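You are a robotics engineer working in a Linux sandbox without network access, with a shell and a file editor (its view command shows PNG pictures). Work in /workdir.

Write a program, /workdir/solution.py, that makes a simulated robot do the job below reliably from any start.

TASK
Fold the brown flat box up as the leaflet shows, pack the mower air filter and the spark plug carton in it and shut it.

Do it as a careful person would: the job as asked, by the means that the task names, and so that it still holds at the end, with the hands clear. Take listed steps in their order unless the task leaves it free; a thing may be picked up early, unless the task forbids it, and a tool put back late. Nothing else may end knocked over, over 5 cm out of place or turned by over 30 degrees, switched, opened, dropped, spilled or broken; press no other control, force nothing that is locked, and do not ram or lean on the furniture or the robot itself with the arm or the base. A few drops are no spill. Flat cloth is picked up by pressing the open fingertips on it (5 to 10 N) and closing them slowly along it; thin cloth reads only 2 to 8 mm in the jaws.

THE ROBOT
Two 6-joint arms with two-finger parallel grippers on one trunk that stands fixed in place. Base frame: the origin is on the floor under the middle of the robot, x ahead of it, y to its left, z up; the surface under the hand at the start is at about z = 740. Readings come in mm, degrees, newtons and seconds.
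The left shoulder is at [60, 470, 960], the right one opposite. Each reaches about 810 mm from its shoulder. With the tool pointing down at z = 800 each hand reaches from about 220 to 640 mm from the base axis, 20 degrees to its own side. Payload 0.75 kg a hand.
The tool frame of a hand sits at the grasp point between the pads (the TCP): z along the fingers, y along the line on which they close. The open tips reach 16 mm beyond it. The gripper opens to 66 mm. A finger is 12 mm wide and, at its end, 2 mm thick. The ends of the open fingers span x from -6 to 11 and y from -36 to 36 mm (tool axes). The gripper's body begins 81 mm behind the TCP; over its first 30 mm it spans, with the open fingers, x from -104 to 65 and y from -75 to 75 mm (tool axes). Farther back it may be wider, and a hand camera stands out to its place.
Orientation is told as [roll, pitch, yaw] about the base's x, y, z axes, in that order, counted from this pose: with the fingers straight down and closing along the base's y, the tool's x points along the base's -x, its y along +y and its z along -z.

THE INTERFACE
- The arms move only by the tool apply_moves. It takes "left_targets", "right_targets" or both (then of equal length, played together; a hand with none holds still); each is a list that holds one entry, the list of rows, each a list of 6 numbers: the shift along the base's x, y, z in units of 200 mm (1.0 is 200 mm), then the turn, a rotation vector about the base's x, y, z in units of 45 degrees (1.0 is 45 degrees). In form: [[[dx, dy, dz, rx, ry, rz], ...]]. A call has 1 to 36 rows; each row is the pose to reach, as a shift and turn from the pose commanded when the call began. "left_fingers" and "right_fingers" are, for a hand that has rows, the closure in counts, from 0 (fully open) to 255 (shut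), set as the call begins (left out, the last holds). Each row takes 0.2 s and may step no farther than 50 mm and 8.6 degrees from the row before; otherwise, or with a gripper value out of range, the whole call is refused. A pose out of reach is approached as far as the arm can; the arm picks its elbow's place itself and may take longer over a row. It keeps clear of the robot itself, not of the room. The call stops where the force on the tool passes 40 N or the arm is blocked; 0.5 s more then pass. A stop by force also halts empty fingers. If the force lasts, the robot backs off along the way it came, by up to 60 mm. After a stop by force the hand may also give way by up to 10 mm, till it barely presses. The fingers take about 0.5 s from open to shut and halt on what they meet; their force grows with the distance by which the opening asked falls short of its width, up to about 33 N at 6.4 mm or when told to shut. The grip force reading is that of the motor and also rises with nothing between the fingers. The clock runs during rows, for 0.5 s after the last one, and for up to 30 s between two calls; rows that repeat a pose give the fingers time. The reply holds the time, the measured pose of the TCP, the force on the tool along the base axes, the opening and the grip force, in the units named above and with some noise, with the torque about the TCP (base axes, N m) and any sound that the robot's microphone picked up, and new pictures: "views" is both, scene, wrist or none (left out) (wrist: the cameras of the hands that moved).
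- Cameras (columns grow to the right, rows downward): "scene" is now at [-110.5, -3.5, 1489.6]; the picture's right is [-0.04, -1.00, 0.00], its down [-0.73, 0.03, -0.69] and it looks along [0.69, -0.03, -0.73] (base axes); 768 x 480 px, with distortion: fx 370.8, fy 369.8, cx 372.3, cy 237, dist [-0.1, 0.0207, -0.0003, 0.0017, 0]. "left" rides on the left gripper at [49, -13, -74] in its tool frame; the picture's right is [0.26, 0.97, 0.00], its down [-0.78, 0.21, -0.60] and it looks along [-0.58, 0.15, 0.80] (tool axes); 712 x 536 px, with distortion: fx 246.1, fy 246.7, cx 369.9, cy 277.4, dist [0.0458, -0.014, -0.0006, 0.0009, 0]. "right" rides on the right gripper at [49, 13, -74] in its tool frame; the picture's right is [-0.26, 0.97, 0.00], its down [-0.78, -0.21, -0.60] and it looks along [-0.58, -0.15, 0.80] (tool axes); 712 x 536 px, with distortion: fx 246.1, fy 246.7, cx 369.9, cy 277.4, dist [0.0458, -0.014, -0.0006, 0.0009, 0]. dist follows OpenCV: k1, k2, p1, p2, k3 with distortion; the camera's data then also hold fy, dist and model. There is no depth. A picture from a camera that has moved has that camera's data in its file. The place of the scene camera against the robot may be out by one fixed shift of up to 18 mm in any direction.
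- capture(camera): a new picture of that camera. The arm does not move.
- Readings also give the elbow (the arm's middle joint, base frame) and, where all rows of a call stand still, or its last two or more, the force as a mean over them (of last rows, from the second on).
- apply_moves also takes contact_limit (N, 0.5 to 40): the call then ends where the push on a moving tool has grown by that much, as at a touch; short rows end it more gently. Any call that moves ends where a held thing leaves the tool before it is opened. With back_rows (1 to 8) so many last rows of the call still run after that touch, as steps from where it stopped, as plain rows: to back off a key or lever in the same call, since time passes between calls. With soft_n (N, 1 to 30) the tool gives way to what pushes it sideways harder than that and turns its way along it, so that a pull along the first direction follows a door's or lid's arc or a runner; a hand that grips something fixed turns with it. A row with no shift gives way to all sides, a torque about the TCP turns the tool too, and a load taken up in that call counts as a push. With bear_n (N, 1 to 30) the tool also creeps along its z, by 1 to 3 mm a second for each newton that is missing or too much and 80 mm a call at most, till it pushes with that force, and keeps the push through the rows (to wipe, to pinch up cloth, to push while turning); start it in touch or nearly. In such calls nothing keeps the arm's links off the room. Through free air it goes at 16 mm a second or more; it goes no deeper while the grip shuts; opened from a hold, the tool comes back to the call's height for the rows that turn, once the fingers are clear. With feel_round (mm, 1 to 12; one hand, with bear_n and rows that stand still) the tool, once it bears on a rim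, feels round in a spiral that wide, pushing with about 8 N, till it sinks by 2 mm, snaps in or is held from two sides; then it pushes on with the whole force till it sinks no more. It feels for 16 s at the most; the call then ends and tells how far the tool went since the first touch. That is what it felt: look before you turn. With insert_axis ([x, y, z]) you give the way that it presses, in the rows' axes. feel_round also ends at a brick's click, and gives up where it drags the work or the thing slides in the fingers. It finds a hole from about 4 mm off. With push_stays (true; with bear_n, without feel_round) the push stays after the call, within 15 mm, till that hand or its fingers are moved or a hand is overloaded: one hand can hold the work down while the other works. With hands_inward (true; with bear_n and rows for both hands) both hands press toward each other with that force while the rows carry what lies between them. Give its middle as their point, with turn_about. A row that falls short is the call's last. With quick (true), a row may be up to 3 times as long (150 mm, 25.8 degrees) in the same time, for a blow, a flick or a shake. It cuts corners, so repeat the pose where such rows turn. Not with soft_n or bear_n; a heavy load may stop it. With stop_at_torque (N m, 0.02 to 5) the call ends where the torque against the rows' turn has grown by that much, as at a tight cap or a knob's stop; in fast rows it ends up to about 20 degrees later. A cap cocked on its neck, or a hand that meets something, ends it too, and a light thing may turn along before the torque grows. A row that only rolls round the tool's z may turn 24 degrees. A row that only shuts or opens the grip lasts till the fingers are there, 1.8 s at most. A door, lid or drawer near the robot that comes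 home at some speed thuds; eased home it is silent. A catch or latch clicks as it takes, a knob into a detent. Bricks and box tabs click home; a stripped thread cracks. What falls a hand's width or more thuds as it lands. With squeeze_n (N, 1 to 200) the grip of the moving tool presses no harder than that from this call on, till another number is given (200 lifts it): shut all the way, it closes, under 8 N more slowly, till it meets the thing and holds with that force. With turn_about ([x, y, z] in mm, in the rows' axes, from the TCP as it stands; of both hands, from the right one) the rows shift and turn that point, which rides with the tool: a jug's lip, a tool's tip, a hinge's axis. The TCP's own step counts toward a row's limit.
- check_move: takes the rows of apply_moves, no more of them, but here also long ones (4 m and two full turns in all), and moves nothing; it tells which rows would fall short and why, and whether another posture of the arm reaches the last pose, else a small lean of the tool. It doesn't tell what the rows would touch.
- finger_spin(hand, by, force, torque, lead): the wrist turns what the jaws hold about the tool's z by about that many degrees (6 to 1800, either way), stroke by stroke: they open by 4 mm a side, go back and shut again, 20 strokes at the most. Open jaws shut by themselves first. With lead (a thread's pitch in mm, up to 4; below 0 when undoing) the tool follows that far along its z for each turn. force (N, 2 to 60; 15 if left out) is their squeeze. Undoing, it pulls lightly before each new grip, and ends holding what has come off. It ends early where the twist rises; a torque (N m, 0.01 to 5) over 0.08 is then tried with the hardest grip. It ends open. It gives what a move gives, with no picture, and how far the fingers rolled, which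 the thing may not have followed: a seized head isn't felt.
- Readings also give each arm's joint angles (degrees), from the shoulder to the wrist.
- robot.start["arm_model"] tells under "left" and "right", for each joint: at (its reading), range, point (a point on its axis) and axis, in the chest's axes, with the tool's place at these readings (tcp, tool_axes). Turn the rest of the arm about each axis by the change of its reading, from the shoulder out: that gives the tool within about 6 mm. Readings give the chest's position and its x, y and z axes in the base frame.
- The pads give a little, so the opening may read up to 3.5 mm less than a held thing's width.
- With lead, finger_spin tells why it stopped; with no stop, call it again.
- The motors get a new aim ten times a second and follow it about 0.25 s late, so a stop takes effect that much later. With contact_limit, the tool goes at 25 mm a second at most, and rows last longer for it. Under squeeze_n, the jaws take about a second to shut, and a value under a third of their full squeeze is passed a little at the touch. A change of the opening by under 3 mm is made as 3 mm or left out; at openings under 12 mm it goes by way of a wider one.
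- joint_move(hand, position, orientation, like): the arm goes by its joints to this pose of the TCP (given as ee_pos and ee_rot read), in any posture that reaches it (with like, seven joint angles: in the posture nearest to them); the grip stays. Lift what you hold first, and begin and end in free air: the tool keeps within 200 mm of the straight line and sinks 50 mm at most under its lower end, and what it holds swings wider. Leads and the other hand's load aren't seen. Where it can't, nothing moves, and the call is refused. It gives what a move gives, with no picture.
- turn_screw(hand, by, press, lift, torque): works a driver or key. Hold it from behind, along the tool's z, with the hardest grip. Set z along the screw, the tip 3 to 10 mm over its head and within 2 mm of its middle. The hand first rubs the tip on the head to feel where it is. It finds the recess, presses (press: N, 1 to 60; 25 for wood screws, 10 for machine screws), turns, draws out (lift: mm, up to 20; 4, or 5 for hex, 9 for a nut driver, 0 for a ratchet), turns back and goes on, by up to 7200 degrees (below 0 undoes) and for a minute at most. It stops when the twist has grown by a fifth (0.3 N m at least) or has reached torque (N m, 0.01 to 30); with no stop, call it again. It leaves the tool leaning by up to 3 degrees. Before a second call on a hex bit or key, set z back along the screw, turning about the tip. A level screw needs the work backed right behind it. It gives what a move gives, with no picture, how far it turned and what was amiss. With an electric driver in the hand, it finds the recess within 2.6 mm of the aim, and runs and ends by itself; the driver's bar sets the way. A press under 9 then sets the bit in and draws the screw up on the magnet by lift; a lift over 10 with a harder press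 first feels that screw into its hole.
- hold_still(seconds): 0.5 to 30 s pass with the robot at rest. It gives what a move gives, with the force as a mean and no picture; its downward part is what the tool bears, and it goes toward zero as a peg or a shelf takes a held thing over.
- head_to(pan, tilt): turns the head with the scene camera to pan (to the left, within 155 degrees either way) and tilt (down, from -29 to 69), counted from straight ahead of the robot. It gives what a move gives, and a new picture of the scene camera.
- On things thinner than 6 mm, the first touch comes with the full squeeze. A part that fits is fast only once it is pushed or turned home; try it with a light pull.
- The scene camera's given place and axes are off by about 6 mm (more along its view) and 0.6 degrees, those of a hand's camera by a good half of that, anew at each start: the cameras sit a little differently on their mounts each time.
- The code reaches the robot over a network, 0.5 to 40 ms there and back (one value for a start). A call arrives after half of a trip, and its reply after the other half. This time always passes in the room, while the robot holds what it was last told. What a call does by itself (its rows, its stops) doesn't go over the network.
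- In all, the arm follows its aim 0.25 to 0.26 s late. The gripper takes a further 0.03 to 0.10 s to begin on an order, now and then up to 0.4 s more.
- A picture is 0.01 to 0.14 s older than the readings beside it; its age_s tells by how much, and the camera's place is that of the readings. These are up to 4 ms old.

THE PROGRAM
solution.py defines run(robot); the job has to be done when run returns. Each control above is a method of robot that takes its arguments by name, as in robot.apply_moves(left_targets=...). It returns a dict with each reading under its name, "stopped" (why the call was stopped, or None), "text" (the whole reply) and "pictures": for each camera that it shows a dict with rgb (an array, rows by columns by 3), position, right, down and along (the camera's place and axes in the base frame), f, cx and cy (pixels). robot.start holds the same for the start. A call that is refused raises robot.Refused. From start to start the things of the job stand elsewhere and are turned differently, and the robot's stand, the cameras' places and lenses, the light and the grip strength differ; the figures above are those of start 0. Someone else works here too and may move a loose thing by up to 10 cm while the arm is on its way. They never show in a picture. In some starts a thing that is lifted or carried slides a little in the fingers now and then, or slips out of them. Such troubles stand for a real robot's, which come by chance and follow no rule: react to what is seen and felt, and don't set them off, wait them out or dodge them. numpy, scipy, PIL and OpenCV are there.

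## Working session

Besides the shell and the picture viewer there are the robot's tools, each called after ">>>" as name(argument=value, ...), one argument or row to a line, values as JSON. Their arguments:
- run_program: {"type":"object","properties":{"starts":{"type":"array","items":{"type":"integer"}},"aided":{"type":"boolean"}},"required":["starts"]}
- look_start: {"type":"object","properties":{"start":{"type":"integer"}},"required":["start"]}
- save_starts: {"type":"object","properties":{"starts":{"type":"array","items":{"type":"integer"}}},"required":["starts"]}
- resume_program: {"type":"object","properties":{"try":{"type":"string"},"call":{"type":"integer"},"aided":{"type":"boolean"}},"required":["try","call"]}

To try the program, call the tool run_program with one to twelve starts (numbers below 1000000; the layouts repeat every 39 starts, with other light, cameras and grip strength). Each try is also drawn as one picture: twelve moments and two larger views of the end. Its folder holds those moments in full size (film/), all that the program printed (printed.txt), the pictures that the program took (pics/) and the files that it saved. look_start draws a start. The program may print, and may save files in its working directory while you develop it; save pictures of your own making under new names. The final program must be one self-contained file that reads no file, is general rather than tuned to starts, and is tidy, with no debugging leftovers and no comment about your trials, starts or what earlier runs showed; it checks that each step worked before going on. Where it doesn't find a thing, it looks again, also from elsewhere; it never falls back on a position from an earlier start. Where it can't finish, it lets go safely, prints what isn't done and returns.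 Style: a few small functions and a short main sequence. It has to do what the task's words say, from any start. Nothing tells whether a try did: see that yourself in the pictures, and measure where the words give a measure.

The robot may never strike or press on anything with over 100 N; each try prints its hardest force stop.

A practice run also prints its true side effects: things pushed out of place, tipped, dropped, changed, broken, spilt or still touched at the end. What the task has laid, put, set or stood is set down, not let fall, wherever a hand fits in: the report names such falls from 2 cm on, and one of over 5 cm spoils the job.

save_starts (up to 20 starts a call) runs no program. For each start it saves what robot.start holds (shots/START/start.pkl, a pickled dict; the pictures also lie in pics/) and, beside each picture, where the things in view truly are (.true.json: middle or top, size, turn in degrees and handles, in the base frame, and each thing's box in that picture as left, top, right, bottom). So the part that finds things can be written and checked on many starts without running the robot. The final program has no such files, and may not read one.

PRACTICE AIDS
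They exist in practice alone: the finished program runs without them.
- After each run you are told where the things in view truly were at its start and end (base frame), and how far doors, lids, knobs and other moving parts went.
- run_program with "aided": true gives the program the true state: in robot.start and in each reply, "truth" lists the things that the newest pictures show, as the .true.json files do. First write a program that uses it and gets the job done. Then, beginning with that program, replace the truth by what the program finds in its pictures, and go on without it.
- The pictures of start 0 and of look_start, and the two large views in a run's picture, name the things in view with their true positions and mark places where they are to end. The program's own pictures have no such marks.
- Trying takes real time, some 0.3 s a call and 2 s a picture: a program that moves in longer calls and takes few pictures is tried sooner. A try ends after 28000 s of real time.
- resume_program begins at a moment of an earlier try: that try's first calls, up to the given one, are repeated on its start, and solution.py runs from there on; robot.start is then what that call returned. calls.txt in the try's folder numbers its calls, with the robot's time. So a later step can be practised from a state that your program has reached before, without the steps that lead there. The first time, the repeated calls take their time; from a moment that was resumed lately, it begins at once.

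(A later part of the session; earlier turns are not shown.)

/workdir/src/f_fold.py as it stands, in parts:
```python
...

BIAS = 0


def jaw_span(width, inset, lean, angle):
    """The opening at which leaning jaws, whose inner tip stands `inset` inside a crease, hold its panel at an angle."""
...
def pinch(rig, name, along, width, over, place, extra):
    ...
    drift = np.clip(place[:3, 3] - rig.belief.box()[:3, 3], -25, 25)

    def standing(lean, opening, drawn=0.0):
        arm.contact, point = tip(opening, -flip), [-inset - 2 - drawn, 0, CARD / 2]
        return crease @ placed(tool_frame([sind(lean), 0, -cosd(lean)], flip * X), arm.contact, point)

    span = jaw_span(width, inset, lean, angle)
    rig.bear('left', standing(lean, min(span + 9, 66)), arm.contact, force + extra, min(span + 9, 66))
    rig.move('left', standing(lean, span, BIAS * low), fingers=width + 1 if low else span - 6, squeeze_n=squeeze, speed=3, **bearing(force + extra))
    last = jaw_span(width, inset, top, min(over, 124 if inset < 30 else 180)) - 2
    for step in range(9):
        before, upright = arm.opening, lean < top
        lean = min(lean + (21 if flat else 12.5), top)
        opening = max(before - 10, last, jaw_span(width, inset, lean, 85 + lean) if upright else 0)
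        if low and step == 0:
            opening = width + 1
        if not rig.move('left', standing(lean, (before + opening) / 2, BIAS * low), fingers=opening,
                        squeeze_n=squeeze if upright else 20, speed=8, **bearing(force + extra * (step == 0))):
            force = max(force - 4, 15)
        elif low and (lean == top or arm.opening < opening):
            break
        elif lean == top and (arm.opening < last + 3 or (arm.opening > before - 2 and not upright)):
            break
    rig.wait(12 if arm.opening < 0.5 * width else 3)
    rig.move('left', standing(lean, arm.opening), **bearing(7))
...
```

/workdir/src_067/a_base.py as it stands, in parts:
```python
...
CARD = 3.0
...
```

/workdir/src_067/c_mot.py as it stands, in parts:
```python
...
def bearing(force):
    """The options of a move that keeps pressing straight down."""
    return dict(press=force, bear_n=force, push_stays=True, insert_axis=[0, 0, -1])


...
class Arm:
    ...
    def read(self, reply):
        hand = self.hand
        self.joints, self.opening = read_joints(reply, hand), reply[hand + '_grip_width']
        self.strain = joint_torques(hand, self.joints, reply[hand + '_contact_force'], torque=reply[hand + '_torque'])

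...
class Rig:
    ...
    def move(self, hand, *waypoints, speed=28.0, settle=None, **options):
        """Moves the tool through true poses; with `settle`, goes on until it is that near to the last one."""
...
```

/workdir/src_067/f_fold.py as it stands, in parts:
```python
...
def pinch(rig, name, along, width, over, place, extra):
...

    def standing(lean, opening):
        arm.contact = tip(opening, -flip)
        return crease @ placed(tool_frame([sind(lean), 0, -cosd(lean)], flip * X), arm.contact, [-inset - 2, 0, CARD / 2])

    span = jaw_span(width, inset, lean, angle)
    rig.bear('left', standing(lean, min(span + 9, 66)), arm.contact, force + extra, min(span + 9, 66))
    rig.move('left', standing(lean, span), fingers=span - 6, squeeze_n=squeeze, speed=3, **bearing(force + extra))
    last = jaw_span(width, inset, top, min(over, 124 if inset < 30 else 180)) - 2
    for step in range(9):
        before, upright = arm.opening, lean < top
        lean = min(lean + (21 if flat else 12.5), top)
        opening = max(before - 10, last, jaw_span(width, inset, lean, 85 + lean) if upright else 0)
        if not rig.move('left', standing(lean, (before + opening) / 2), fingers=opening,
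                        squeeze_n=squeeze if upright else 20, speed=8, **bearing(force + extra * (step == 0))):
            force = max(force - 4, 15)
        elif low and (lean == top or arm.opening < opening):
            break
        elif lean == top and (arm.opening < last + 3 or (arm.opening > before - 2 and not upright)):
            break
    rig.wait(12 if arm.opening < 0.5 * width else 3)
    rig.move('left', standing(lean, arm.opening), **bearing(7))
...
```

```bash
cd /workdir && python3 - <<'E'
p='src/f_fold.py'
s=open(p).read()
s=s.replace("BIAS = 0\n\n\n","")
s=s.replace("def standing(lean, opening, drawn=0.0):","def standing(lean, opening):")
s=s.replace("[-inset - 2 - drawn, 0, CARD / 2]","[-inset - 2, 0, CARD / 2]")
s=s.replace("""    rig.move('left', standing(lean, span, BIAS * low), fingers=width + 1 if low else span - 6, squeeze_n=squeeze, speed=3, **bearing(force + extra))
""","""    rig.move('left', standing(lean, span), fingers=width + 1 if low else span - 6, squeeze_n=squeeze, speed=3,
             **bearing(force + extra))
""")
s=s.replace("standing(lean, (before + opening) / 2, BIAS * low)","standing(lean, (before + opening) / 2)")
open(p,'w').write(s)
E
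grep -n "BIAS\|drawn" src/*.py; cat src/a_base.py src/b_vis.py
```

```text
"""Folds the flat mailer box, packs the air filter and the spark plug carton in it and shuts it.

The box is followed with a model of its panels that is fitted to the pictures. The same fit calibrates the arms,
whose readings are some degrees off. Lengths are in mm, angles in degrees and forces in newtons.
"""
import itertools
import re
from collections import namedtuple

import cv2
import numpy as np
from scipy.ndimage import gaussian_filter1d
from scipy.optimize import least_squares, minimize
from scipy.spatial.transform import Rotation

TABLE = 740.0
CARD = 3.0
X, Y, Z = np.eye(3)
inv = np.linalg.inv


class Trouble(Exception):
    """A step did not work and cannot be mended."""


# ---------------------------------------------------------------- geometry

def sind(degrees):
    return np.sin(np.radians(degrees))


def cosd(degrees):
    return np.cos(np.radians(degrees))


def turn(axis, degrees):
    """Rotation matrix about an axis."""
    return from_rotvec(unit(axis) * degrees)


def pose(rotation=np.eye(3), position=(0, 0, 0)):
    frame = np.eye(4)
    frame[:3, :3], frame[:3, 3] = rotation, position
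    return frame


def about(point, axis, degrees):
    """The motion that turns about an axis through a point."""
    rotation = turn(axis, degrees)
    return pose(rotation, point - rotation @ point)


def apply(frame, points):
    return np.asarray(points, float) @ frame[:3, :3].T + frame[:3, 3]


def unit(vector):
    vector = np.asarray(vector, float)
    return vector / np.linalg.norm(vector, axis=-1, keepdims=True)


def rotvec(rotation):
    return Rotation.from_matrix(rotation).as_rotvec(degrees=True)


def from_rotvec(degrees):
    return cv2.Rodrigues(np.radians(np.asarray(degrees, float)))[0]


def between(a, b, share):
    """The pose that lies this share of the way from a to b."""
    rotation = from_rotvec(rotvec(b[:3, :3] @ a[:3, :3].T) * share) @ a[:3, :3]
    return pose(rotation, a[:3, 3] + (b[:3, 3] - a[:3, 3]) * share)


def gap(a, b):
    """Distance and angle between two poses."""
    return np.linalg.norm(a[:3, 3] - b[:3, 3]), np.linalg.norm(rotvec(b[:3, :3] @ a[:3, :3].T))


def shifted(frame, shift):
    return pose(position=shift) @ frame


def on_table(x, y, yaw):
    return pose(turn(Z, yaw), [x, y, TABLE])


def tool_frame(pointing, jaw):
    """The tool's turn with the fingers along `pointing` and its y as near to `jaw` as can be."""
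    z = unit(pointing)
    y = unit(jaw - z * (z @ jaw))
    return pose(np.array([np.cross(y, z), y, z]).T)


def placed(frame, local, point):
    """The pose, turned as `frame`, that puts a point of the tool on a place."""
    return pose(frame[:3, :3], np.asarray(point, float) - frame[:3, :3] @ local)


# ---------------------------------------------------------------- the arms' kinematics

UPPER_ARM, UPPER_BEND, FOREARM, HAND = 305.9, 11.3, 300.0, 199.7
JOINT_LOW = np.array([-175.0, -104, 15, -175, -105, -175])
JOINT_HIGH = np.array([175.0, 70, 178, 175, 126, 175])
SIDE = {'left': 1, 'right': -1}
TOOL_DOWN = np.diag([-1.0, 1.0, -1.0])
PAD = np.array([3.8, 0, 16])  # the middle of the shut fingers' end, in the tool's frame
HAND_CORNERS = np.array([*itertools.product((-28, 28), (-75, 75), (-81, -111)),
                         *itertools.product((65,), (-26, 26), (-70, -100)),
                         *itertools.product((-104,), (-23, 23), (-95, -160))], float)
TRUNK = 180.0  # the robot lets no part of a hand come nearer than this x


def shoulder(hand):
    return np.array([60.0, 470.0 * SIDE[hand], 960.0])


def chain(hand, q):
    """Tool pose, and a point and the axis of each joint, at the joint angles q."""
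    s = SIDE[hand]
    r1 = turn(Z, -s * q[0])
    elbow = shoulder(hand) + r1 @ turn(Y, q[1] + UPPER_BEND) @ Z * UPPER_ARM
    r3 = r1 @ turn(Y, q[1] + q[2] - 90)
    wrist = elbow + r3 @ X * FOREARM
    r5 = r3 @ turn(X, -s * q[3]) @ turn(Y, q[4])
    r6 = r5 @ turn(X, -s * q[5])
    tool = pose(r6 @ turn(Y, 90), wrist + r6 @ X * HAND)
    points = np.array([shoulder(hand), shoulder(hand), elbow, wrist, wrist, wrist])
    axes = np.array([-s * Z, r1 @ Y, r1 @ Y, -s * r3 @ X, r5 @ Y, -s * r6 @ X])
    return tool, points, axes


def forward(hand, q):
    return chain(hand, q)[0]


def inverse(hand, tool, like=None):
    """Joint angles (elbow up) that reach a tool pose, nearest to `like`; None if it is too far."""
    s = SIDE[hand]
    arm = tool[:3, 3] - tool[:3, 2] * HAND - shoulder(hand)
    reach = np.linalg.norm(arm)
    if reach > UPPER_ARM + FOREARM - 0.01:
        return None
    q1 = -s * np.degrees(np.arctan2(arm[1], arm[0]))
    inner = np.degrees(np.arccos((UPPER_ARM ** 2 + FOREARM ** 2 - reach ** 2) / (2 * UPPER_ARM * FOREARM)))
    lift = np.degrees(np.arcsin(FOREARM * np.sin(np.radians(inner)) / reach))
    q2 = np.degrees(np.arccos(arm[2] / reach)) - lift - UPPER_BEND
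    q3 = 180 - inner + UPPER_BEND
    rest = (turn(Z, -s * q1) @ turn(Y, q2 + q3 - 90)).T @ tool[:3, :3] @ turn(Y, -90)
    q5 = np.degrees(np.arccos(np.clip(rest[0, 0], -1, 1)))
    q4 = -s * np.degrees(np.arctan2(rest[1, 0], -rest[2, 0]))
    q6 = -s * np.degrees(np.arctan2(rest[0, 1], rest[0, 2]))
    options = [np.array([q1, q2, q3, q4, q5, q6]),
               np.array([q1, q2, q3, q4 - 180 * np.sign(q4), -q5, q6 - 180 * np.sign(q6)])]
    if like is None:
        return options[0]
    for q in options:
        q[[3, 5]] += 360 * np.round((like[[3, 5]] - q[[3, 5]]) / 360)
    return min(options, key=lambda q: np.abs(q - like).sum())


def read_pose(reply, hand):
    rotation = Rotation.from_euler('xyz', reply[hand + '_ee_rot'], degrees=True).as_matrix()
    return pose(rotation @ TOOL_DOWN, reply[hand + '_ee_pos'])


def read_joints(reply, hand):
    """The joint readings, refined by the tool's pose, which is read more finely."""
    rough = np.delete(np.array(reply[hand + '_joint angles'], float), 2)
    fine = inverse(hand, read_pose(reply, hand), rough)
    return rough if fine is None else fine


# ---------------------------------------------------------------- the box

def mirrored(half):
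    return half + [(-x, y) for x, y in reversed(half)]


def box_panels():
    """name: (parent, point on the crease, crease axis, outline) in the flat box's frame: the origin is under
    the middle of the bottom, y points to the lid, and a positive angle folds a panel up."""
    panels = {
        'bottom': (None, (0, 0), X, mirrored([(91.5, -81.5), (91.5, 81.5)])),
        'front': ('bottom', (0, -81.5), -X, mirrored([(93.2, -130.5), (93.2, -87), (91.5, -81.5)])),
        'rim': ('front', (0, -130.5), -X, mirrored([(89, -137.3), (89, -130.5)])),
        'inner': ('rim', (0, -137.3), -X, mirrored([(33, -184.7), (34.7, -187.7), (66.3, -187.7), (68, -184.7),
                                                    (85.7, -184.7), (88.7, -137.3)])),
        'back': ('bottom', (0, 81.5), X, mirrored([(91.5, 81.5), (91.5, 130.5)])),
        'lid': ('back', (0, 130.5), X, mirrored([(88.3, 130.5), (88.3, 283.5)])),
        'flap': ('lid', (0, 283.5), X, mirrored([(82.7, 283.5), (71, 324.3)])),
    }
    for s, tag in ((1, '+'), (-1, '-')):
        def sided(outline):
            return [(s * x, y) for x, y in outline][::s]
        panels['side' + tag] = ('bottom', (s * 91.5, 0), -s * Y,
                                sided([(91.5, -78.3), (140.7, -78.3), (140.7, 78.3), (91.5, 78.3)]))
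        panels['front ear' + tag] = ('side' + tag, (0, -78.3), -X,
                                     sided([(95, -138.3), (128.7, -138.3), (138.7, -118.3), (138.7, -78.3), (95, -78.3)]))
        panels['back ear' + tag] = ('side' + tag, (0, 78.3), X,
                                    sided([(95, 78.3), (138.7, 78.3), (138.7, 114.3), (128.7, 134.3), (95, 134.3)]))
        panels['wing' + tag] = ('lid', (s * 87, 0), -s * Y,
                                sided([(88.3, 136.7), (98, 140), (106, 146), (113, 154), (121, 167), (128.3, 181),
                                       (128.3, 261), (88.3, 276)]))
    return {name: (parent, np.array([*point, CARD / 2]), axis, np.array(outline, float))
            for name, (parent, point, axis, outline) in panels.items()}


PANELS = box_panels()
CREASES = list(PANELS)[1:]


def panel_frames(folds):
    """For each panel the motion from its flat place to its folded one."""
    frames = {None: np.eye(4)}
    for name, (parent, point, axis, _) in PANELS.items():
        frames[name] = frames[parent] @ about(point, axis, folds.get(name, 0.0))
    return frames


def crease_frame(name, along=0.0):
    """A frame on a flat panel's crease, in the box's frame: x points out over the panel, z up."""
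    _, point, axis, _ = PANELS[name]
    outward = np.cross(Z, axis)
    return pose(np.array([outward, np.cross(Z, outward), Z]).T, point + np.abs(axis) * along)


def on_card(name, y, **folds):
    """A point (box frame) on a panel's outer face, in the middle of the box's width, from its y on the flat box."""
    return apply(panel_frames(folds)[name], [0, y, 0])


# ---------------------------------------------------------------- seeing the box

DECK = (168.0, 900.0)  # x and z of the front edge of the robot's own deck


class View:
    """An undistorted picture with the robot's deck blacked out, and the camera's pose as it was read."""

    def __init__(self, camera, reply):
        picture = reply['pictures'][camera]
        self.name, self.reply = camera, reply
        self.matrix = np.array([[picture['f'], 0, picture['cx']],
                                [0, picture.get('fy', picture['f']), picture['cy']], [0, 0, 1]])
        rgb, dist = np.ascontiguousarray(picture['rgb']), np.array(picture.get('dist', np.zeros(5)), float)
        self.rgb = cv2.GaussianBlur(cv2.undistort(rgb, self.matrix, dist).astype(np.float32), (0, 0), 0.7)
        axes = np.array([picture['right'], picture['down'], picture['along']], float).T
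        self.pose = pose(Rotation.from_matrix(axes).as_matrix(), picture['position'])
        if self.pose[2, 3] > DECK[1]:
            everywhere = np.dstack(np.indices(rgb.shape[:2])[::-1])
            self.rgb[self.places(self.pose, everywhere, DECK[1])[..., 0] < DECK[0]] = 0

    def pixels(self, camera, points):
        """The pixels of points, which are given in the same frame as the camera's pose."""
        image = apply(inv(camera), points) @ self.matrix.T
        return image[..., :2] / np.maximum(image[..., 2:], 1.0)

    def places(self, camera, pixels, height):
        """The base x, y at which the rays through pixels come down to a height."""
        rays = np.insert(pixels, 2, 1, -1) @ inv(self.matrix).T @ camera[:3, :3].T
        return camera[:2, 3] + rays[..., :2] * (height - camera[2, 3]) / np.minimum(rays[..., 2:], -1e-3)

    def colours(self, pixels):
        pixels = pixels.astype(np.float32)
        return cv2.remap(self.rgb, pixels[..., 0], pixels[..., 1], cv2.INTER_LINEAR)

    def profiles(self, pixels, normals, offsets):
        """The colours along short lines across edges."""
        lines = pixels[:, None] + normals[:, None] * np.asarray(offsets, float)[:, None]
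        return self.colours(lines) if len(lines) else np.zeros((0, len(offsets), 3))

    def plan(self, camera, height, cell):
        """The picture as a plan of a level plane over the table, and the base x, y of each of its cells."""
        grid = np.stack(np.meshgrid(np.arange(60, 800, cell), np.arange(-520, 700, cell), indexing='ij'), -1)
        return self.colours(self.pixels(camera, np.dstack([grid, np.full(grid.shape[:2], height)]))), grid


def warmth(rgb):
    """Above zero on brown card, below zero on the blue table."""
    return (rgb[..., 0] - rgb[..., 2]) / (rgb.sum(-1) + 30)


def is_card(rgb):
    return rgb[..., 0] - rgb[..., 2] > np.clip(0.06 * rgb.sum(-1), 15, 32)


def is_table(rgb):
    return (warmth(rgb) < -0.02) & (rgb.sum(-1) > 110)


def inside(outline, points):
    """Which points lie inside a polygon."""
    a, b = outline, np.roll(outline, -1, 0)
    x, y = points[:, :1], points[:, 1:2]
    crossing = (a[:, 1] > y) != (b[:, 1] > y)
    cut = a[:, 0] + (y - a[:, 1]) * (b[:, 0] - a[:, 0]) / (b[:, 1] - a[:, 1] + 1e-12)
    return (crossing & (x < cut)).sum(1) % 2 == 1


def first_hits(frames, eye, points):
    """For the rays from the eye through the points: the first panel met (-1: none) and how far past the point."""
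    nearest, panel = np.full(len(points), np.inf), np.full(len(points), -1)
    lengths = np.linalg.norm(points - eye, axis=1)
    for index, (name, (_, _, _, outline)) in enumerate(PANELS.items()):
        back = inv(frames[name])
        origin = apply(back, eye)
        rays = apply(back, points) - origin
        for level in (0.0, CARD):
            share = (level - origin[2]) / (rays[:, 2] + 1e-12)
            past = (share - 1) * lengths
            hit = (share > 0) & (past < nearest) & inside(outline, origin[:2] + rays[:, :2] * share[:, None])
            nearest[hit], panel[hit] = past[hit], index
    return panel, nearest


def edge_samples(spacing=5.0):
    """Points along all panels' edges in the flat box: panel index, point, outward normal."""
    owners, points, normals = [], [], []
    for index, (_, _, _, outline) in enumerate(PANELS.values()):
        for a, b in zip(outline, np.roll(outline, -1, 0)):
            count = int(np.linalg.norm(b - a) / spacing)
            along = unit(b - a)
            for share in (np.arange(count) + 0.5) / max(count, 1):
                owners.append(index)
                points.append([*(a + (b - a) * share), CARD / 2])
                normals.append([along[1], -along[0], 0])
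    return np.array(owners), np.array(points), np.array(normals)


EDGE_OWNER, EDGE_POINT, EDGE_NORMAL = edge_samples()
Edges = namedtuple('Edges', 'owners flat pixels normals outer')


def folded(owners, flat, folds):
    """Where points of the flat box's panels lie when it is folded."""
    frames = panel_frames(folds)
    stack = np.array([frames[name] for name in PANELS])[owners]
    return np.einsum('nij,nj->ni', stack[:, :3, :3], flat) + stack[:, :3, 3]


def visible_edges(view, camera, folds):
    """The edge points that a camera (pose in the box's frame) sees: their panel, their place on the flat box,
    their pixel, their outward direction in the picture, and whether they belong to the box's outline."""
    points, eye, frames = folded(EDGE_OWNER, EDGE_POINT, folds), camera[:3, 3], panel_frames(folds)
    outward, face = (folded(EDGE_OWNER, EDGE_POINT + step, folds) - points for step in (EDGE_NORMAL, Z))
    along = np.cross(face, outward)
    across = unit(np.cross(along, points - eye))
    across *= np.sign((across * outward).sum(1, keepdims=True))
    lift = np.sign((across * face).sum(1, keepdims=True)) * CARD / 2
    points = points + face * lift
    pixels, depth = view.pixels(camera, points), (points - eye) @ camera[:3, 2:3]
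    normals = unit((view.pixels(camera, points + along) - pixels)[:, ::-1] * [1, -1] + 1e-9)
    normals *= np.sign(((view.pixels(camera, points + across) - pixels) * normals).sum(1, keepdims=True))
    margin = across * np.maximum(2.0, 2.5 * depth / view.matrix[0, 0])
    front, _ = first_hits(frames, eye, points - margin)
    behind, past = first_hits(frames, eye, points + margin)
    height, width = view.rgb.shape[:2]
    good = ((depth[:, 0] > 25) & (pixels > 3).all(1) & (pixels < [width - 4, height - 4]).all(1)
            & (front == EDGE_OWNER) & (behind != EDGE_OWNER) & (past > -2))
    return Edges(*(part[good] for part in (EDGE_OWNER, EDGE_POINT + Z * lift, pixels, normals, behind < 0)))


def peak(slope, best):
    """Sub-pixel place of each row's maximum near the column `best`."""
    rows, best = np.arange(len(best)), np.clip(best, 1, slope.shape[1] - 2)
    low, top, high = slope[rows, best - 1], slope[rows, best], slope[rows, best + 1]
    return best + np.clip(0.5 * (high - low) / np.maximum(2 * top - low - high, 1e-3), -1, 1)


def find_outline(view, edges, reach):
    """How many pixels along each normal the card ends and the table begins (nan where that is not seen)."""
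    offsets = np.arange(-reach - 5, reach + 6.0)
    rgb = view.profiles(edges.pixels, edges.normals, offsets)
    signal = rgb[..., 0] - rgb[..., 2]
    slope = signal[:, 4:-6] - signal[:, 6:-4]
    likely = is_card(rgb[:, 2:-8]) & is_table(rgb[:, 8:-2]) & (rgb[:, 10:].sum(-1) > 110)
    score = np.where(likely, slope / (1 + (offsets[5:-5] / reach) ** 2), 0)
    return np.where(score.max(1) > 4, peak(slope, score.argmax(1)) - reach, np.nan)


def support(view, edges, reach=0):
    """For each edge point and each pixel that it may lie off along its normal, up to `reach`:
    up to 1 where the picture shows an edge, -1 where it contradicts."""
    rgb = view.profiles(edges.pixels, edges.normals, np.arange(-reach - 3, reach + 4))
    warm, light, card, table = warmth(rgb), np.log(rgb.sum(-1) + 30), is_card(rgb), is_table(rgb)
    wrong = table[:, :-6] | np.where(edges.outer[:, None], card[:, 6:], table[:, 6:])
    step = np.abs(light[:, 2:-4] - light[:, 4:-2]) + 3 * np.abs(warm[:, 2:-4] - warm[:, 4:-2])
    return np.where(wrong, -1, np.tanh(step / 0.3) * (card[:, :-6] | card[:, 2:-4]))


def search_box(view, camera, folds, cell=4.0, half=105):
    """Rough x, y and turn of a box that is folded like this, wherever it is in a picture; None if it is not there."""
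    rgb, grid = view.plan(camera, TABLE + CARD, cell)
    evidence = np.pad((is_card(rgb) & (rgb.sum(-1) > 150)).astype(np.float32) - is_table(rgb), half)
    frames, eye, best = panel_frames(folds), camera[:3, 3] - [370, 120, TABLE], (0.4, None)
    for yaw in range(-180, 180, 3):
        shape = np.zeros((2 * half + 1,) * 2, np.uint8)
        for name, (_, _, _, outline) in PANELS.items():
            rays = apply(pose(turn(Z, yaw)) @ frames[name], np.pad(outline, ((0, 0), (0, 1)))) - eye
            corners = (eye - rays * eye[2] / rays[:, 2:])[:, 1::-1] / cell + half
            cv2.fillPoly(shape, [np.round(corners).astype(np.int32)], 1)
        stencil = 2.0 * shape - cv2.dilate(shape, np.ones((7, 7), np.uint8))
        score = cv2.matchTemplate(evidence, stencil.astype(np.float32), cv2.TM_CCORR) / shape.sum()
        if score.max() > best[0]:
            best = (score.max(), [*grid[np.unravel_index(score.argmax(), score.shape)], yaw])
    return best[1]


def finger_outline():
    """Points on the open fingertips' outline in the tool's frame, with the outline's direction and outer side."""
    points = []
    for s in (1, -1):
        points += [([x, s * 33, 16], X, Z) for x in np.linspace(0.8, 6.8, 6)]
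        for d in np.linspace(4, 28, 9):
            points.append(([-1.2 - 0.18 * d, s * 33, 16 - d], [-0.18, 0, -1], -X))
            points.append(([8.85 + 0.2 * d, s * (34 + 0.42 * d), 16 - d], [0.2, s * 0.42, -1], X + s * Y))
    return np.array(points, float).transpose(1, 0, 2)


def mount_shift(view):
    """How far a hand's camera sits from its nominal mount, from where it sees the open fingertips; None if unclear."""
    points, along, outward = finger_outline()
    mount, shift = inv(read_pose(view.reply, view.name)) @ view.pose, np.zeros(3)

    def pixels(shift, extra=0):
        return view.pixels(mount, points + extra - shift)

    for reach in (22, 14, 8, 4, 4):
        start = pixels(shift)
        normals = unit((pixels(shift, along) - start)[:, ::-1] * [1, -1])
        normals *= np.sign(((pixels(shift, outward) - start) * normals).sum(1, keepdims=True))
        light = view.profiles(start, normals, np.arange(-reach - 1, reach + 2)).sum(-1)
        slope = light[:, 2:] - light[:, :-2]
        best = (slope / (light[:, 1:-1] + 100)).argmax(1)
        target = start + normals * (peak(slope, best) - reach)[:, None]
        fit = least_squares(lambda x: np.r_[((pixels(x) - target) * normals).sum(1), x / 6], shift, loss='soft_l1')
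        shift = fit.x
    return shift if np.median(np.abs(fit.fun)) < 1.3 else None


class Belief:
    """A Kalman filter over what is only roughly known: the joints' zero errors, the cameras' mounts,
    the box's place on the table and the angles of its creases."""

    SURE = 1e-3
    SPREAD = {'left joints': [1.2] * 3 + [3.0] * 3, 'left mount': [3.0] * 3 + [0.25] * 3,
              'right joints': [1.2] * 3 + [3.0] * 3, 'right mount': [3.0] * 3 + [0.25] * 3,
              'scene mount': [12.0] * 3 + [0.6] * 3, 'jitter': [0.6] * 3 + [0.15] * 3, 'box': [20.0, 20.0, 4.0],
              **dict.fromkeys(CREASES, [SURE])}

    def __init__(self):
        ends = np.cumsum([len(spread) for spread in self.SPREAD.values()])
        self.at = {key: np.arange(end - len(spread), end) for (key, spread), end in zip(self.SPREAD.items(), ends)}
        self.forget()

    def forget(self):
        self.cov = np.diag(np.concatenate(list(self.SPREAD.values())) ** 2)
        self.x = np.zeros(len(self.cov))

    def __getitem__(self, key):
        values = self.x[self.at[key]]
        return values[0] if len(values) == 1 else values

    def expect(self, key, value, spread):
        """Replaces what is known about a quantity."""
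        at = self.at[key]
        self.x[at] = value
        self.cov[at, :] = self.cov[:, at] = 0
        self.cov[at, at] = np.square(spread)

    def loosen(self, key, spread):
        self.cov[self.at[key], self.at[key]] += np.square(spread)

    def box(self, x=None):
        return on_table(*(self.x if x is None else x)[self.at['box']])

    def folds(self, x=None):
        return {name: (self.x if x is None else x)[self.at[name][0]] for name in CREASES}

    def panel(self, name):
        """The motion from a panel's place in the flat box to its place in the room."""
        return self.box() @ panel_frames(self.folds())[name]

    def camera(self, view, x=None):
        """The true pose of the camera that took a picture."""
        x, name = self.x if x is None else x, view.name
        error = x[self.at[name + ' mount']] + x[self.at['jitter']] * (name != 'scene')
        error = pose(from_rotvec(error[3:]), error[:3])
        if name == 'scene':
            return view.pose @ error
        joints = read_joints(view.reply, name) + x[self.at[name + ' joints']]
        return forward(name, joints) @ error @ inv(read_pose(view.reply, name)) @ view.pose

    def edges(self, view, x):
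        return visible_edges(view, inv(self.box(x)) @ self.camera(view, x), self.folds(x))

    def slopes(self, view, x, edges, which):
        """How many pixels the edges move along their normals with some entries of the state x."""
        slopes = np.zeros((len(edges.pixels), len(x)))
        for i in which:
            near = x + np.eye(len(x))[i] * 0.01
            points = folded(edges.owners, edges.flat, self.folds(near))
            pixels = view.pixels(inv(self.box(near)) @ self.camera(view, near), points)
            slopes[:, i] = ((pixels - edges.pixels) * edges.normals).sum(1) / 0.01
        return slopes

    def suits(self, views):
        """Whether the pictures show the box as it is believed to be."""
        scores = np.concatenate([support(view, self.edges(view, self.x)) for view in views])
        return (scores > 0.4).sum() > max(50, 4 * (scores < 0).sum())

    def votes(self, view, x, shifts):
        """The support that a picture gives to the state x with the box moved by each of the shifts."""
        edges = self.edges(view, x)
        slopes = self.slopes(view, x, edges, self.at['box'])[:, self.at['box']]
        scores = gaussian_filter1d(support(view, edges, 60), 0.6 if view.name == 'scene' else 1.2)
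        columns = np.clip(shifts @ slopes.T + 60.5, 0, 120).astype(int)
        return scores[np.arange(len(scores)), columns].sum(1)

    def scan(self, views, choices, step, count):
        """Tries the given angles on some creases, with the box moved and turned by up to `count` steps each way,
        and expects what suits the pictures best."""
        shifts = np.array(list(itertools.product(range(-count, count + 1), repeat=3))) * [step, step, step / 4]
        which, tried = [self.at[name][0] for name in choices], []
        for angles in itertools.product(*choices.values()):
            x = self.x.copy()
            x[which] = angles
            merit = sum(self.votes(view, x, shifts) for view in views) - 0.2 * np.linalg.norm(shifts, axis=1)
            tried.append((merit.max() - 0.04 * np.abs(x - self.x).sum(), angles, shifts[merit.argmax()]))
        _, angles, shift = max(tried, key=lambda trial: trial[0])
        self.expect('box', self['box'] + shift, [1.5, 1.5, 0.5])
        for name, angle in zip(choices, angles):
            self.expect(name, angle, 2.5)

    def measure(self, view, x, reach):
        """For the outline's points that a picture shows within `reach` mm of where the state x puts them:
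        how many pixels off they are, how that changes with the state, and the reach in pixels."""
        edges = self.edges(view, x)
        distance = np.linalg.norm(self.box(x)[:3, 3] - self.camera(view, x)[:3, 3])
        reach = max(2, round(reach * view.matrix[0, 0] / distance))
        offsets = find_outline(view, edges, reach)
        slopes = self.slopes(view, x, edges, np.flatnonzero(np.diag(self.cov) > 2 * self.SURE ** 2))
        found = edges.outer & ~np.isnan(offsets)
        return offsets[found], slopes[found], np.full(found.sum(), reach)

    def update(self, views, reaches):
        """Fits the box's outline to pictures, looking ever less far for it."""
        self.expect('jitter', 0.0, self.SPREAD['jitter'])
        prior, x = inv(self.cov), self.x.copy()
        for reach in reaches:
            offsets, slopes, spans = map(np.concatenate, zip(*(self.measure(view, x, reach) for view in views)))
            step = np.zeros(len(x))
            for scale in spans / np.arange(1, 6)[:, None]:
                weight = 1 / (1 + ((offsets - slopes @ step) / scale) ** 2) ** 2 / (scale + 1) ** 2
                information = prior + slopes.T @ (slopes * weight[:, None])
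                step = np.linalg.solve(information, slopes.T @ (weight * offsets) + prior @ (self.x - x))
            x = x + step
        self.x, self.cov = x, inv(information)
```

```bash
cd /workdir && cat src/c_mot.py src/d_cal.py
```

```text
# ---------------------------------------------------------------- moving

COMPLIANCE = np.array([0.37, 0.2, 0.22, 0.6, 0.4, 0.6])  # degrees that each joint gives for 1 N m
CLEAR = TABLE + 110  # a height for the fingertips that clears the box while its lid lies flat
OVERVIEW = TABLE + 170  # a height for the fingertips from which the hand's camera sees the box well


def joint_torques(hand, joints, force, point=(0, 0, 0), torque=(0, 0, 0)):
    """The torque (N m) on each joint from a force at a point of the tool, and from a torque on it."""
    tool, points, axes = chain(hand, joints)
    return np.cross(axes, apply(tool, point) - points) @ force / 1000 + axes @ torque


def gravity(hand, joints):
    """Roughly the torque (N m) that the arm's weight puts on each joint."""
    tool, points, axes = chain(hand, joints)
    masses = ((0.8, (points[0] + points[2]) / 2, 1), (0.9, (points[2] + points[3]) / 2, 2),
              (0.9, apply(tool, [-10, 0, -110]), 5))
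    return np.array([sum(mass * np.cross(centre - points[j], -Z) @ axes[j] / 102
                         for mass, centre, last in masses if j <= last) for j in range(6)])


def jacobian(hand, joints):
    """The tool's shift (base axes) and turn (its own axes) for one degree of each joint."""
    tool, points, axes = chain(hand, joints)
    return np.vstack([np.radians(np.cross(axes, tool[:3, 3] - points)).T, (axes @ tool[:3, :3]).T])


def tip(opening, finger):
    """The end of one finger (-1 or 1) in the tool's frame."""
    return PAD + Y * finger * (opening / 2 + 2)


def raised(tool, height=CLEAR):
    return shifted(tool, Z * max(0.0, height - apply(tool, PAD)[2]))


def home(hand):
    return pose(TOOL_DOWN, [340, 400 * SIDE[hand], 1000])


def bearing(force):
    """The options of a move that keeps pressing straight down."""
    return dict(press=force, bear_n=force, push_stays=True, insert_axis=[0, 0, -1])


def sample(start, waypoints, speed):
    """Poses, one for each row, along straight lines through the waypoints at `speed` mm a row, easing in at the end."""
    corners = [start, *waypoints]
    lengths = [max(d / speed, a / min(5.5, speed * 0.5), 1e-6) for d, a in map(gap, corners, corners[1:])]
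    marks = np.r_[0, np.cumsum(lengths)]
    easing = [d / speed for d in (1.5, 5, 12, 24) if d / speed < min(1.6, marks[-1] * 0.8) and speed > 3]
    steady = marks[-1] - max(easing, default=0)
    times = np.r_[np.linspace(0, steady, int(np.ceil(steady)) + 1)[1:], marks[-1] - np.array([0, *easing][-2::-1])]
    legs = np.clip(np.searchsorted(marks, times) - 1, 0, len(lengths) - 1)
    return [between(corners[i], corners[i + 1], (t - marks[i]) / lengths[i]) for i, t in zip(legs, times)]


class Arm:
    """One arm. Its joints come to rest off their command, by a bias, a sag under the arm's weight and a play from
    friction. A Kalman filter learns these, and the error of `aim`, the commanded pose; the rows make up for them."""

    def __init__(self, hand, belief, reply):
        self.hand, self.belief, self.contact, self.carrying = hand, belief, PAD, False
        self.lag = np.array([[-0.1, 0, 0, 0, -0.1, 0], [0, 0.2, 0.06, 0.6, 0.3, 0], [0.15, 1.0, 0.45, 0.2, 0.2, 0.2]])
        self.cov = np.diag(np.r_[[0.1, 0.3, 0.3, 0.1, 0.1, 0.1], [0, 0.05, 0.08, 0.2, 0.2, 0],
                                 [0.05, 0.2, 0.15, 0.07, 0.07, 0.07], np.zeros(6)] ** 2)
        self.read(reply)
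        self.restart()

    def read(self, reply):
        hand = self.hand
        self.joints, self.opening = read_joints(reply, hand), reply[hand + '_grip_width']
        self.strain = joint_torques(hand, self.joints, reply[hand + '_contact_force'], torque=reply[hand + '_torque'])

    def restart(self):
        """At the start and after a stop, the command is known only from where the arm stands and how it strains."""
        self.wanted, self.way, self.travel, self.press = self.joints, np.zeros(6), np.zeros(6), 0.0
        behind = (self.lag * self.causes(self.joints)).sum(0) + COMPLIANCE * self.strain
        self.aim = forward(self.hand, self.joints - behind)
        self.cov[18:, :] = self.cov[:, 18:] = 0
        self.cov[18:, 18:] = np.diag([2.5, 2.5, 3, 0.5, 0.5, 0.3]) ** 2

    def causes(self, joints):
        return np.array([np.ones(6), gravity(self.hand, joints), -self.way * max(0.45, 1 - self.press / 30)])

    def tool(self):
        """Where the tool truly is."""
        return forward(self.hand, self.joints + self.belief[self.hand + ' joints'])

    def goal(self):
        """Where the tool was last asked to be."""
        return forward(self.hand, self.wanted + self.belief[self.hand + ' joints'])

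    def reading(self, tool, like=None, margin=3.0):
        """The joint readings at a true tool pose; None if it is out of the joints' range."""
        zero = self.belief[self.hand + ' joints']
        joints = inverse(self.hand, tool, None if like is None else like + zero)
        if joints is not None and (JOINT_LOW + margin < joints - zero).all() and (joints - zero < JOINT_HIGH - margin).all():
            return joints - zero
        return None

    def room(self, tool):
        """How far the robot reckons the hand to be from its trunk at this pose."""
        return apply(forward(self.hand, self.reading(tool)), HAND_CORNERS)[:, 0].min() - TRUNK

    def reaches(self, *tools):
        """Whether the arm can take all these poses with room to spare and its wrist bent."""
        return all((joints := self.reading(tool, margin=12)) is not None and joints[4] > 20 and self.room(tool) > 8
                   for tool in tools)

    def nearest_x(self, y):
        """How near to the trunk the hand can work on the table when it is upright and its jaws close along x."""
        return 274 - self.room(placed(tool_frame(-Z, X), PAD, [260, y, TABLE]))

    def course(self, waypoints, speed):
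        """The joint readings, one for each row, along a path of true tool poses; with more rows where a nearly
        straight wrist has to roll far."""
        course, last, ahead = [self.wanted], self.goal(), sample(self.goal(), waypoints, speed)
        while ahead:
            joints = self.reading(ahead[0], course[-1])
            if joints is not None and np.abs(joints - course[-1]).max() < 18:
                course.append(joints)
                last = ahead.pop(0)
            elif joints is not None and max(gap(last, ahead[0])) > 0.1:
                ahead.insert(0, between(last, ahead[0], 0.5))
            else:
                raise Trouble(f'the {self.hand} arm cannot follow its path at {last[:3, 3].round()}')
        return course[1:]

    def rows(self, course, press):
        """The rows for a course of joint readings, while the point `contact` bears down with `press` newtons."""
        start, rows = self.aim, []
        for joints in course:
            step = joints - self.wanted
            self.travel = np.where(step * self.travel >= 0, self.travel + step, step)
            self.way = np.clip(self.way + step / 0.12, -1, 1)
            self.cov[range(6), range(6)] += np.array([1, 6, 6, 2, 3, 2]) ** 2 * 1e-4 * min(np.abs(step[:5]).max(), 3)
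            self.wanted = joints
            self.press += np.clip(press - self.press, -8, 5)
            give = COMPLIANCE * joint_torques(self.hand, joints, -Z * self.press, self.contact)
            aim = forward(self.hand, joints + give - (self.lag * self.causes(joints)).sum(0))
            distance, angle = gap(self.aim, aim)
            self.aim = between(self.aim, aim, 1 / max(1, distance / 49, angle / 8.4))
            rows.append([*(self.aim[:3, 3] - start[:3, 3]) / 200, *rotvec(self.aim[:3, :3] @ start[:3, :3].T) / 45])
        return rows

    def learn(self):
        """After a move through free air: learns from the joints that moved how far they trail."""
        moved = (np.abs(self.way) == 1) & (np.abs(self.travel) > 0.2)
        sent, causes = inverse(self.hand, self.aim, self.joints), self.causes(self.joints)
        if sent is None or not moved.any():
            return
        slopes = np.hstack([*map(np.diag, causes), np.linalg.pinv(jacobian(self.hand, sent))])[moved]
        surprise = (self.joints - sent - (self.lag * causes).sum(0))[moved]
        gain = self.cov @ slopes.T @ inv(slopes @ self.cov @ slopes.T + np.eye(moved.sum()) * 0.07 ** 2)
        change = gain @ surprise
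        self.cov -= gain @ slopes @ self.cov
        self.lag += change[:18].reshape(3, 6)
        self.lag[2] = np.clip(self.lag[2], 0.05, 2.0)
        self.aim = shifted(self.aim @ pose(from_rotvec(change[21:])), change[18:21])


class Rig:
    """The robot with what is known about it and about the box."""

    def __init__(self, robot):
        self.robot, self.reply, self.belief, self.clicks = robot, robot.start, Belief(), 0
        self.arms = {hand: Arm(hand, self.belief, robot.start) for hand in SIDE}
        self.left, self.right = self.arms.values()

    def take(self, reply):
        self.reply = reply
        self.clicks += str(reply.get('heard')).count('click')
        for arm in self.arms.values():
            arm.read(reply)

    def view(self, camera):
        return View(camera, {**self.reply, **self.robot.capture(camera=camera)})

    def wait(self, seconds):
        self.take(self.robot.hold_still(seconds=seconds))

    def play(self, hand, course, fingers=None, free=True, press=0.0, **options):
        """Plays a course of joint readings. Returns False if it was stopped."""
        arm, slips = self.arms[hand], 0
        course = course + course[-1:] * max(1, int(abs(press - arm.press) / 5) + 2 - len(course))
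        if fingers is not None:
            options[hand + '_fingers'] = int(round(np.interp(fingers, [0, 66], [255, 0])))
        while course:
            self.take(self.robot.apply_moves(**{hand + '_targets': [arm.rows(course[:36], press)]}, **options))
            stop, played = self.reply['stopped'] or '', 36
            if stop or 'out of reach' in self.reply['text']:
                for each in self.arms.values() if stop else [arm]:
                    each.restart()
                row = re.search(r'row (\d+).*left the tool', stop)
                if not row or arm.carrying or slips > 2:
                    return False
                played, slips, arm.press = max(int(row[1]) - 1, 0), slips + 1, press  # card slid off a finger
            course = course[played:]
        if free and not press:
            arm.learn()
        return True

    def move(self, hand, *waypoints, speed=28.0, settle=None, **options):
        """Moves the tool through true poses; with `settle`, goes on until it is that near to the last one."""
        arm = self.arms[hand]
        course = arm.course(waypoints, speed)
        done = self.play(hand, course, **options)
        for _ in range(4 if done and settle else 0):
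            if gap(arm.tool(), arm.goal())[0] < settle:
                break
            arm.wanted = arm.joints
            self.play(hand, course[-1:])
        return done

    def swing(self, hand, tool, *onward, **options):
        """Goes to a pose in free air by turning each joint evenly, never below its lower end; then straight on."""
        start, end = self.arms[hand].wanted + self.belief[hand + ' joints'], inverse(hand, tool)
        if end is None:
            raise Trouble(f'the {hand} arm cannot reach {tool[:3, 3].round()}')
        path = [forward(hand, start + (end - start) * share) for share in np.linspace(0, 1, 11)]
        floor = min(apply(path[0], PAD)[2], apply(tool, PAD)[2])
        return self.move(hand, *[raised(step, floor) for step in path[1:]], *onward, **options)

    def park(self, *hands):
        for hand in hands:
            if gap(self.arms[hand].goal(), home(hand))[0] > 20:
                self.swing(hand, home(hand))

    def bear(self, hand, tool, contact, force, opening):
        """Sets a point of the tool down on what lies under it at this pose, and bears on it."""
        self.arms[hand].contact = contact
        self.swing(hand, raised(tool), shifted(tool, Z * 30), fingers=opening)
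        self.move(hand, shifted(tool, Z * 6), settle=2.0)
        self.move(hand, tool, speed=3, free=False)
        self.move(hand, tool, press=force)

    def lift_off(self, hand, height=45.0):
        """Ends a press by going straight up."""
        self.move(hand, shifted(self.arms[hand].goal(), Z * height), speed=10, free=False)
        self.arms[hand].restart()


# ---------------------------------------------------------------- finding the box and getting to know the arms

def survey_pose(rig, hand, lean, swing, roll):
    """A tool pose from which the hand's camera sees the flat box, leaning less where the wrist would be straight."""
    middle = apply(rig.belief.box(), [0, 20 + 50 * SIDE[hand], 0])
    heading = unit((middle - shoulder(hand)) * [1, 1, 0])
    across = np.cross(Z, heading)
    pointing = turn(heading, swing * SIDE[hand]) @ turn(across, -lean) @ -Z
    frame = tool_frame(pointing, turn(Z, roll * SIDE[hand]) @ across)
    sight = frame[:3, :3] @ unit([-0.25, 0, 1])
    place = middle - sight * 130 / -sight[2]
    place[0] = np.clip(place[0], 290 + 120 * pointing[0], 440)
    while (joints := inverse(hand, shifted(frame, place))) is None or joints[2] < 40:
        place = place + unit((shoulder(hand) - place) * [0.3, 1, 0]) * 10
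    if lean > 0 and (joints[4] < 28 or abs(joints[3]) > 80):
        return survey_pose(rig, hand, lean - 5, swing, roll)
    return shifted(frame, place)


def calibrate(rig, hand):
    """Learns an arm's zero errors and its camera's mount from pictures of the flat box."""
    shift = mount_shift(rig.view(hand))
    if shift is not None:
        rig.belief.expect(hand + ' mount', [*shift, 0, 0, 0], [0.7, 0.7, 1.0, 0.25, 0.25, 0.25])
    suited = 0
    for count, angles in enumerate(((10, 0, 20), (45, 25, -50), (20, -25, 70), (35, 0, 0), (0, 15, -20))):
        rig.swing(hand, survey_pose(rig, hand, *angles))
        views = [rig.view(hand)]
        rig.belief.update(views, (38, 24, 12, 6, 3, 3) if count < 3 else (12, 6, 3, 3))
        suited += rig.belief.suits(views)
    rig.park(hand)
    return suited >= 3


def survey(rig):
    """Finds the flat box and learns the arms' and cameras' errors from it. It must lie still all the while."""
    belief = rig.belief
    rig.park(*SIDE)
    for pan, tilt in ((3, 54), (3, 52), (15, 54), (-10, 48)):
        belief.forget()
        view = View('scene', rig.robot.head_to(pan=pan, tilt=tilt))
        place = search_box(view, view.pose, {})
        if place is None:
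            continue
        belief.expect('box', place, [20, 20, 4])
        belief.update([view], (28, 18, 12, 7, 7))
        if all(calibrate(rig, hand) and belief.suits([rig.view('scene')]) for hand in SIDE):
            for key in ('left joints', 'left mount', 'right joints', 'right mount'):
                belief.expect(key, belief[key], belief.SURE)
            return
    raise Trouble('the flat box is not found')


def refit(belief, views, choices):
    """Fits the box to pictures, choosing among the given angles for some creases; says whether the result suits."""
    belief.scan(views, choices, 3.5, 7)
    belief.scan(views, {name: belief[name] + np.arange(-5, 6, 2.5) for name in choices}, 1.5, 4)
    belief.update(views, (4, 3, 3))
    return belief.suits(views)


def watch(rig, hand=None, choices=None):
    """Follows the box with the scene camera and a hand's camera. If it is not where it was, searches the table."""
    belief, choices = rig.belief, choices or {}
    known = belief.x.copy(), belief.cov.copy()
    for attempt in range(3):
        views = [rig.view(camera) for camera in ('scene', hand) if camera]
        for search in (False, True):
            belief.x, belief.cov = (part.copy() for part in known)
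            if search:
                place = search_box(views[0], belief.camera(views[0]), belief.folds())
                belief.expect('box', belief['box'] if place is None else place, [8, 8, 3])
            if refit(belief, views, choices):
                return
        belief.x, belief.cov = (part.copy() for part in known)
        if hand:
            rig.move(hand, between(rig.arms[hand].goal(), home(hand), 0.4 + 0.6 * attempt))
    raise Trouble('the box is not found again')
```

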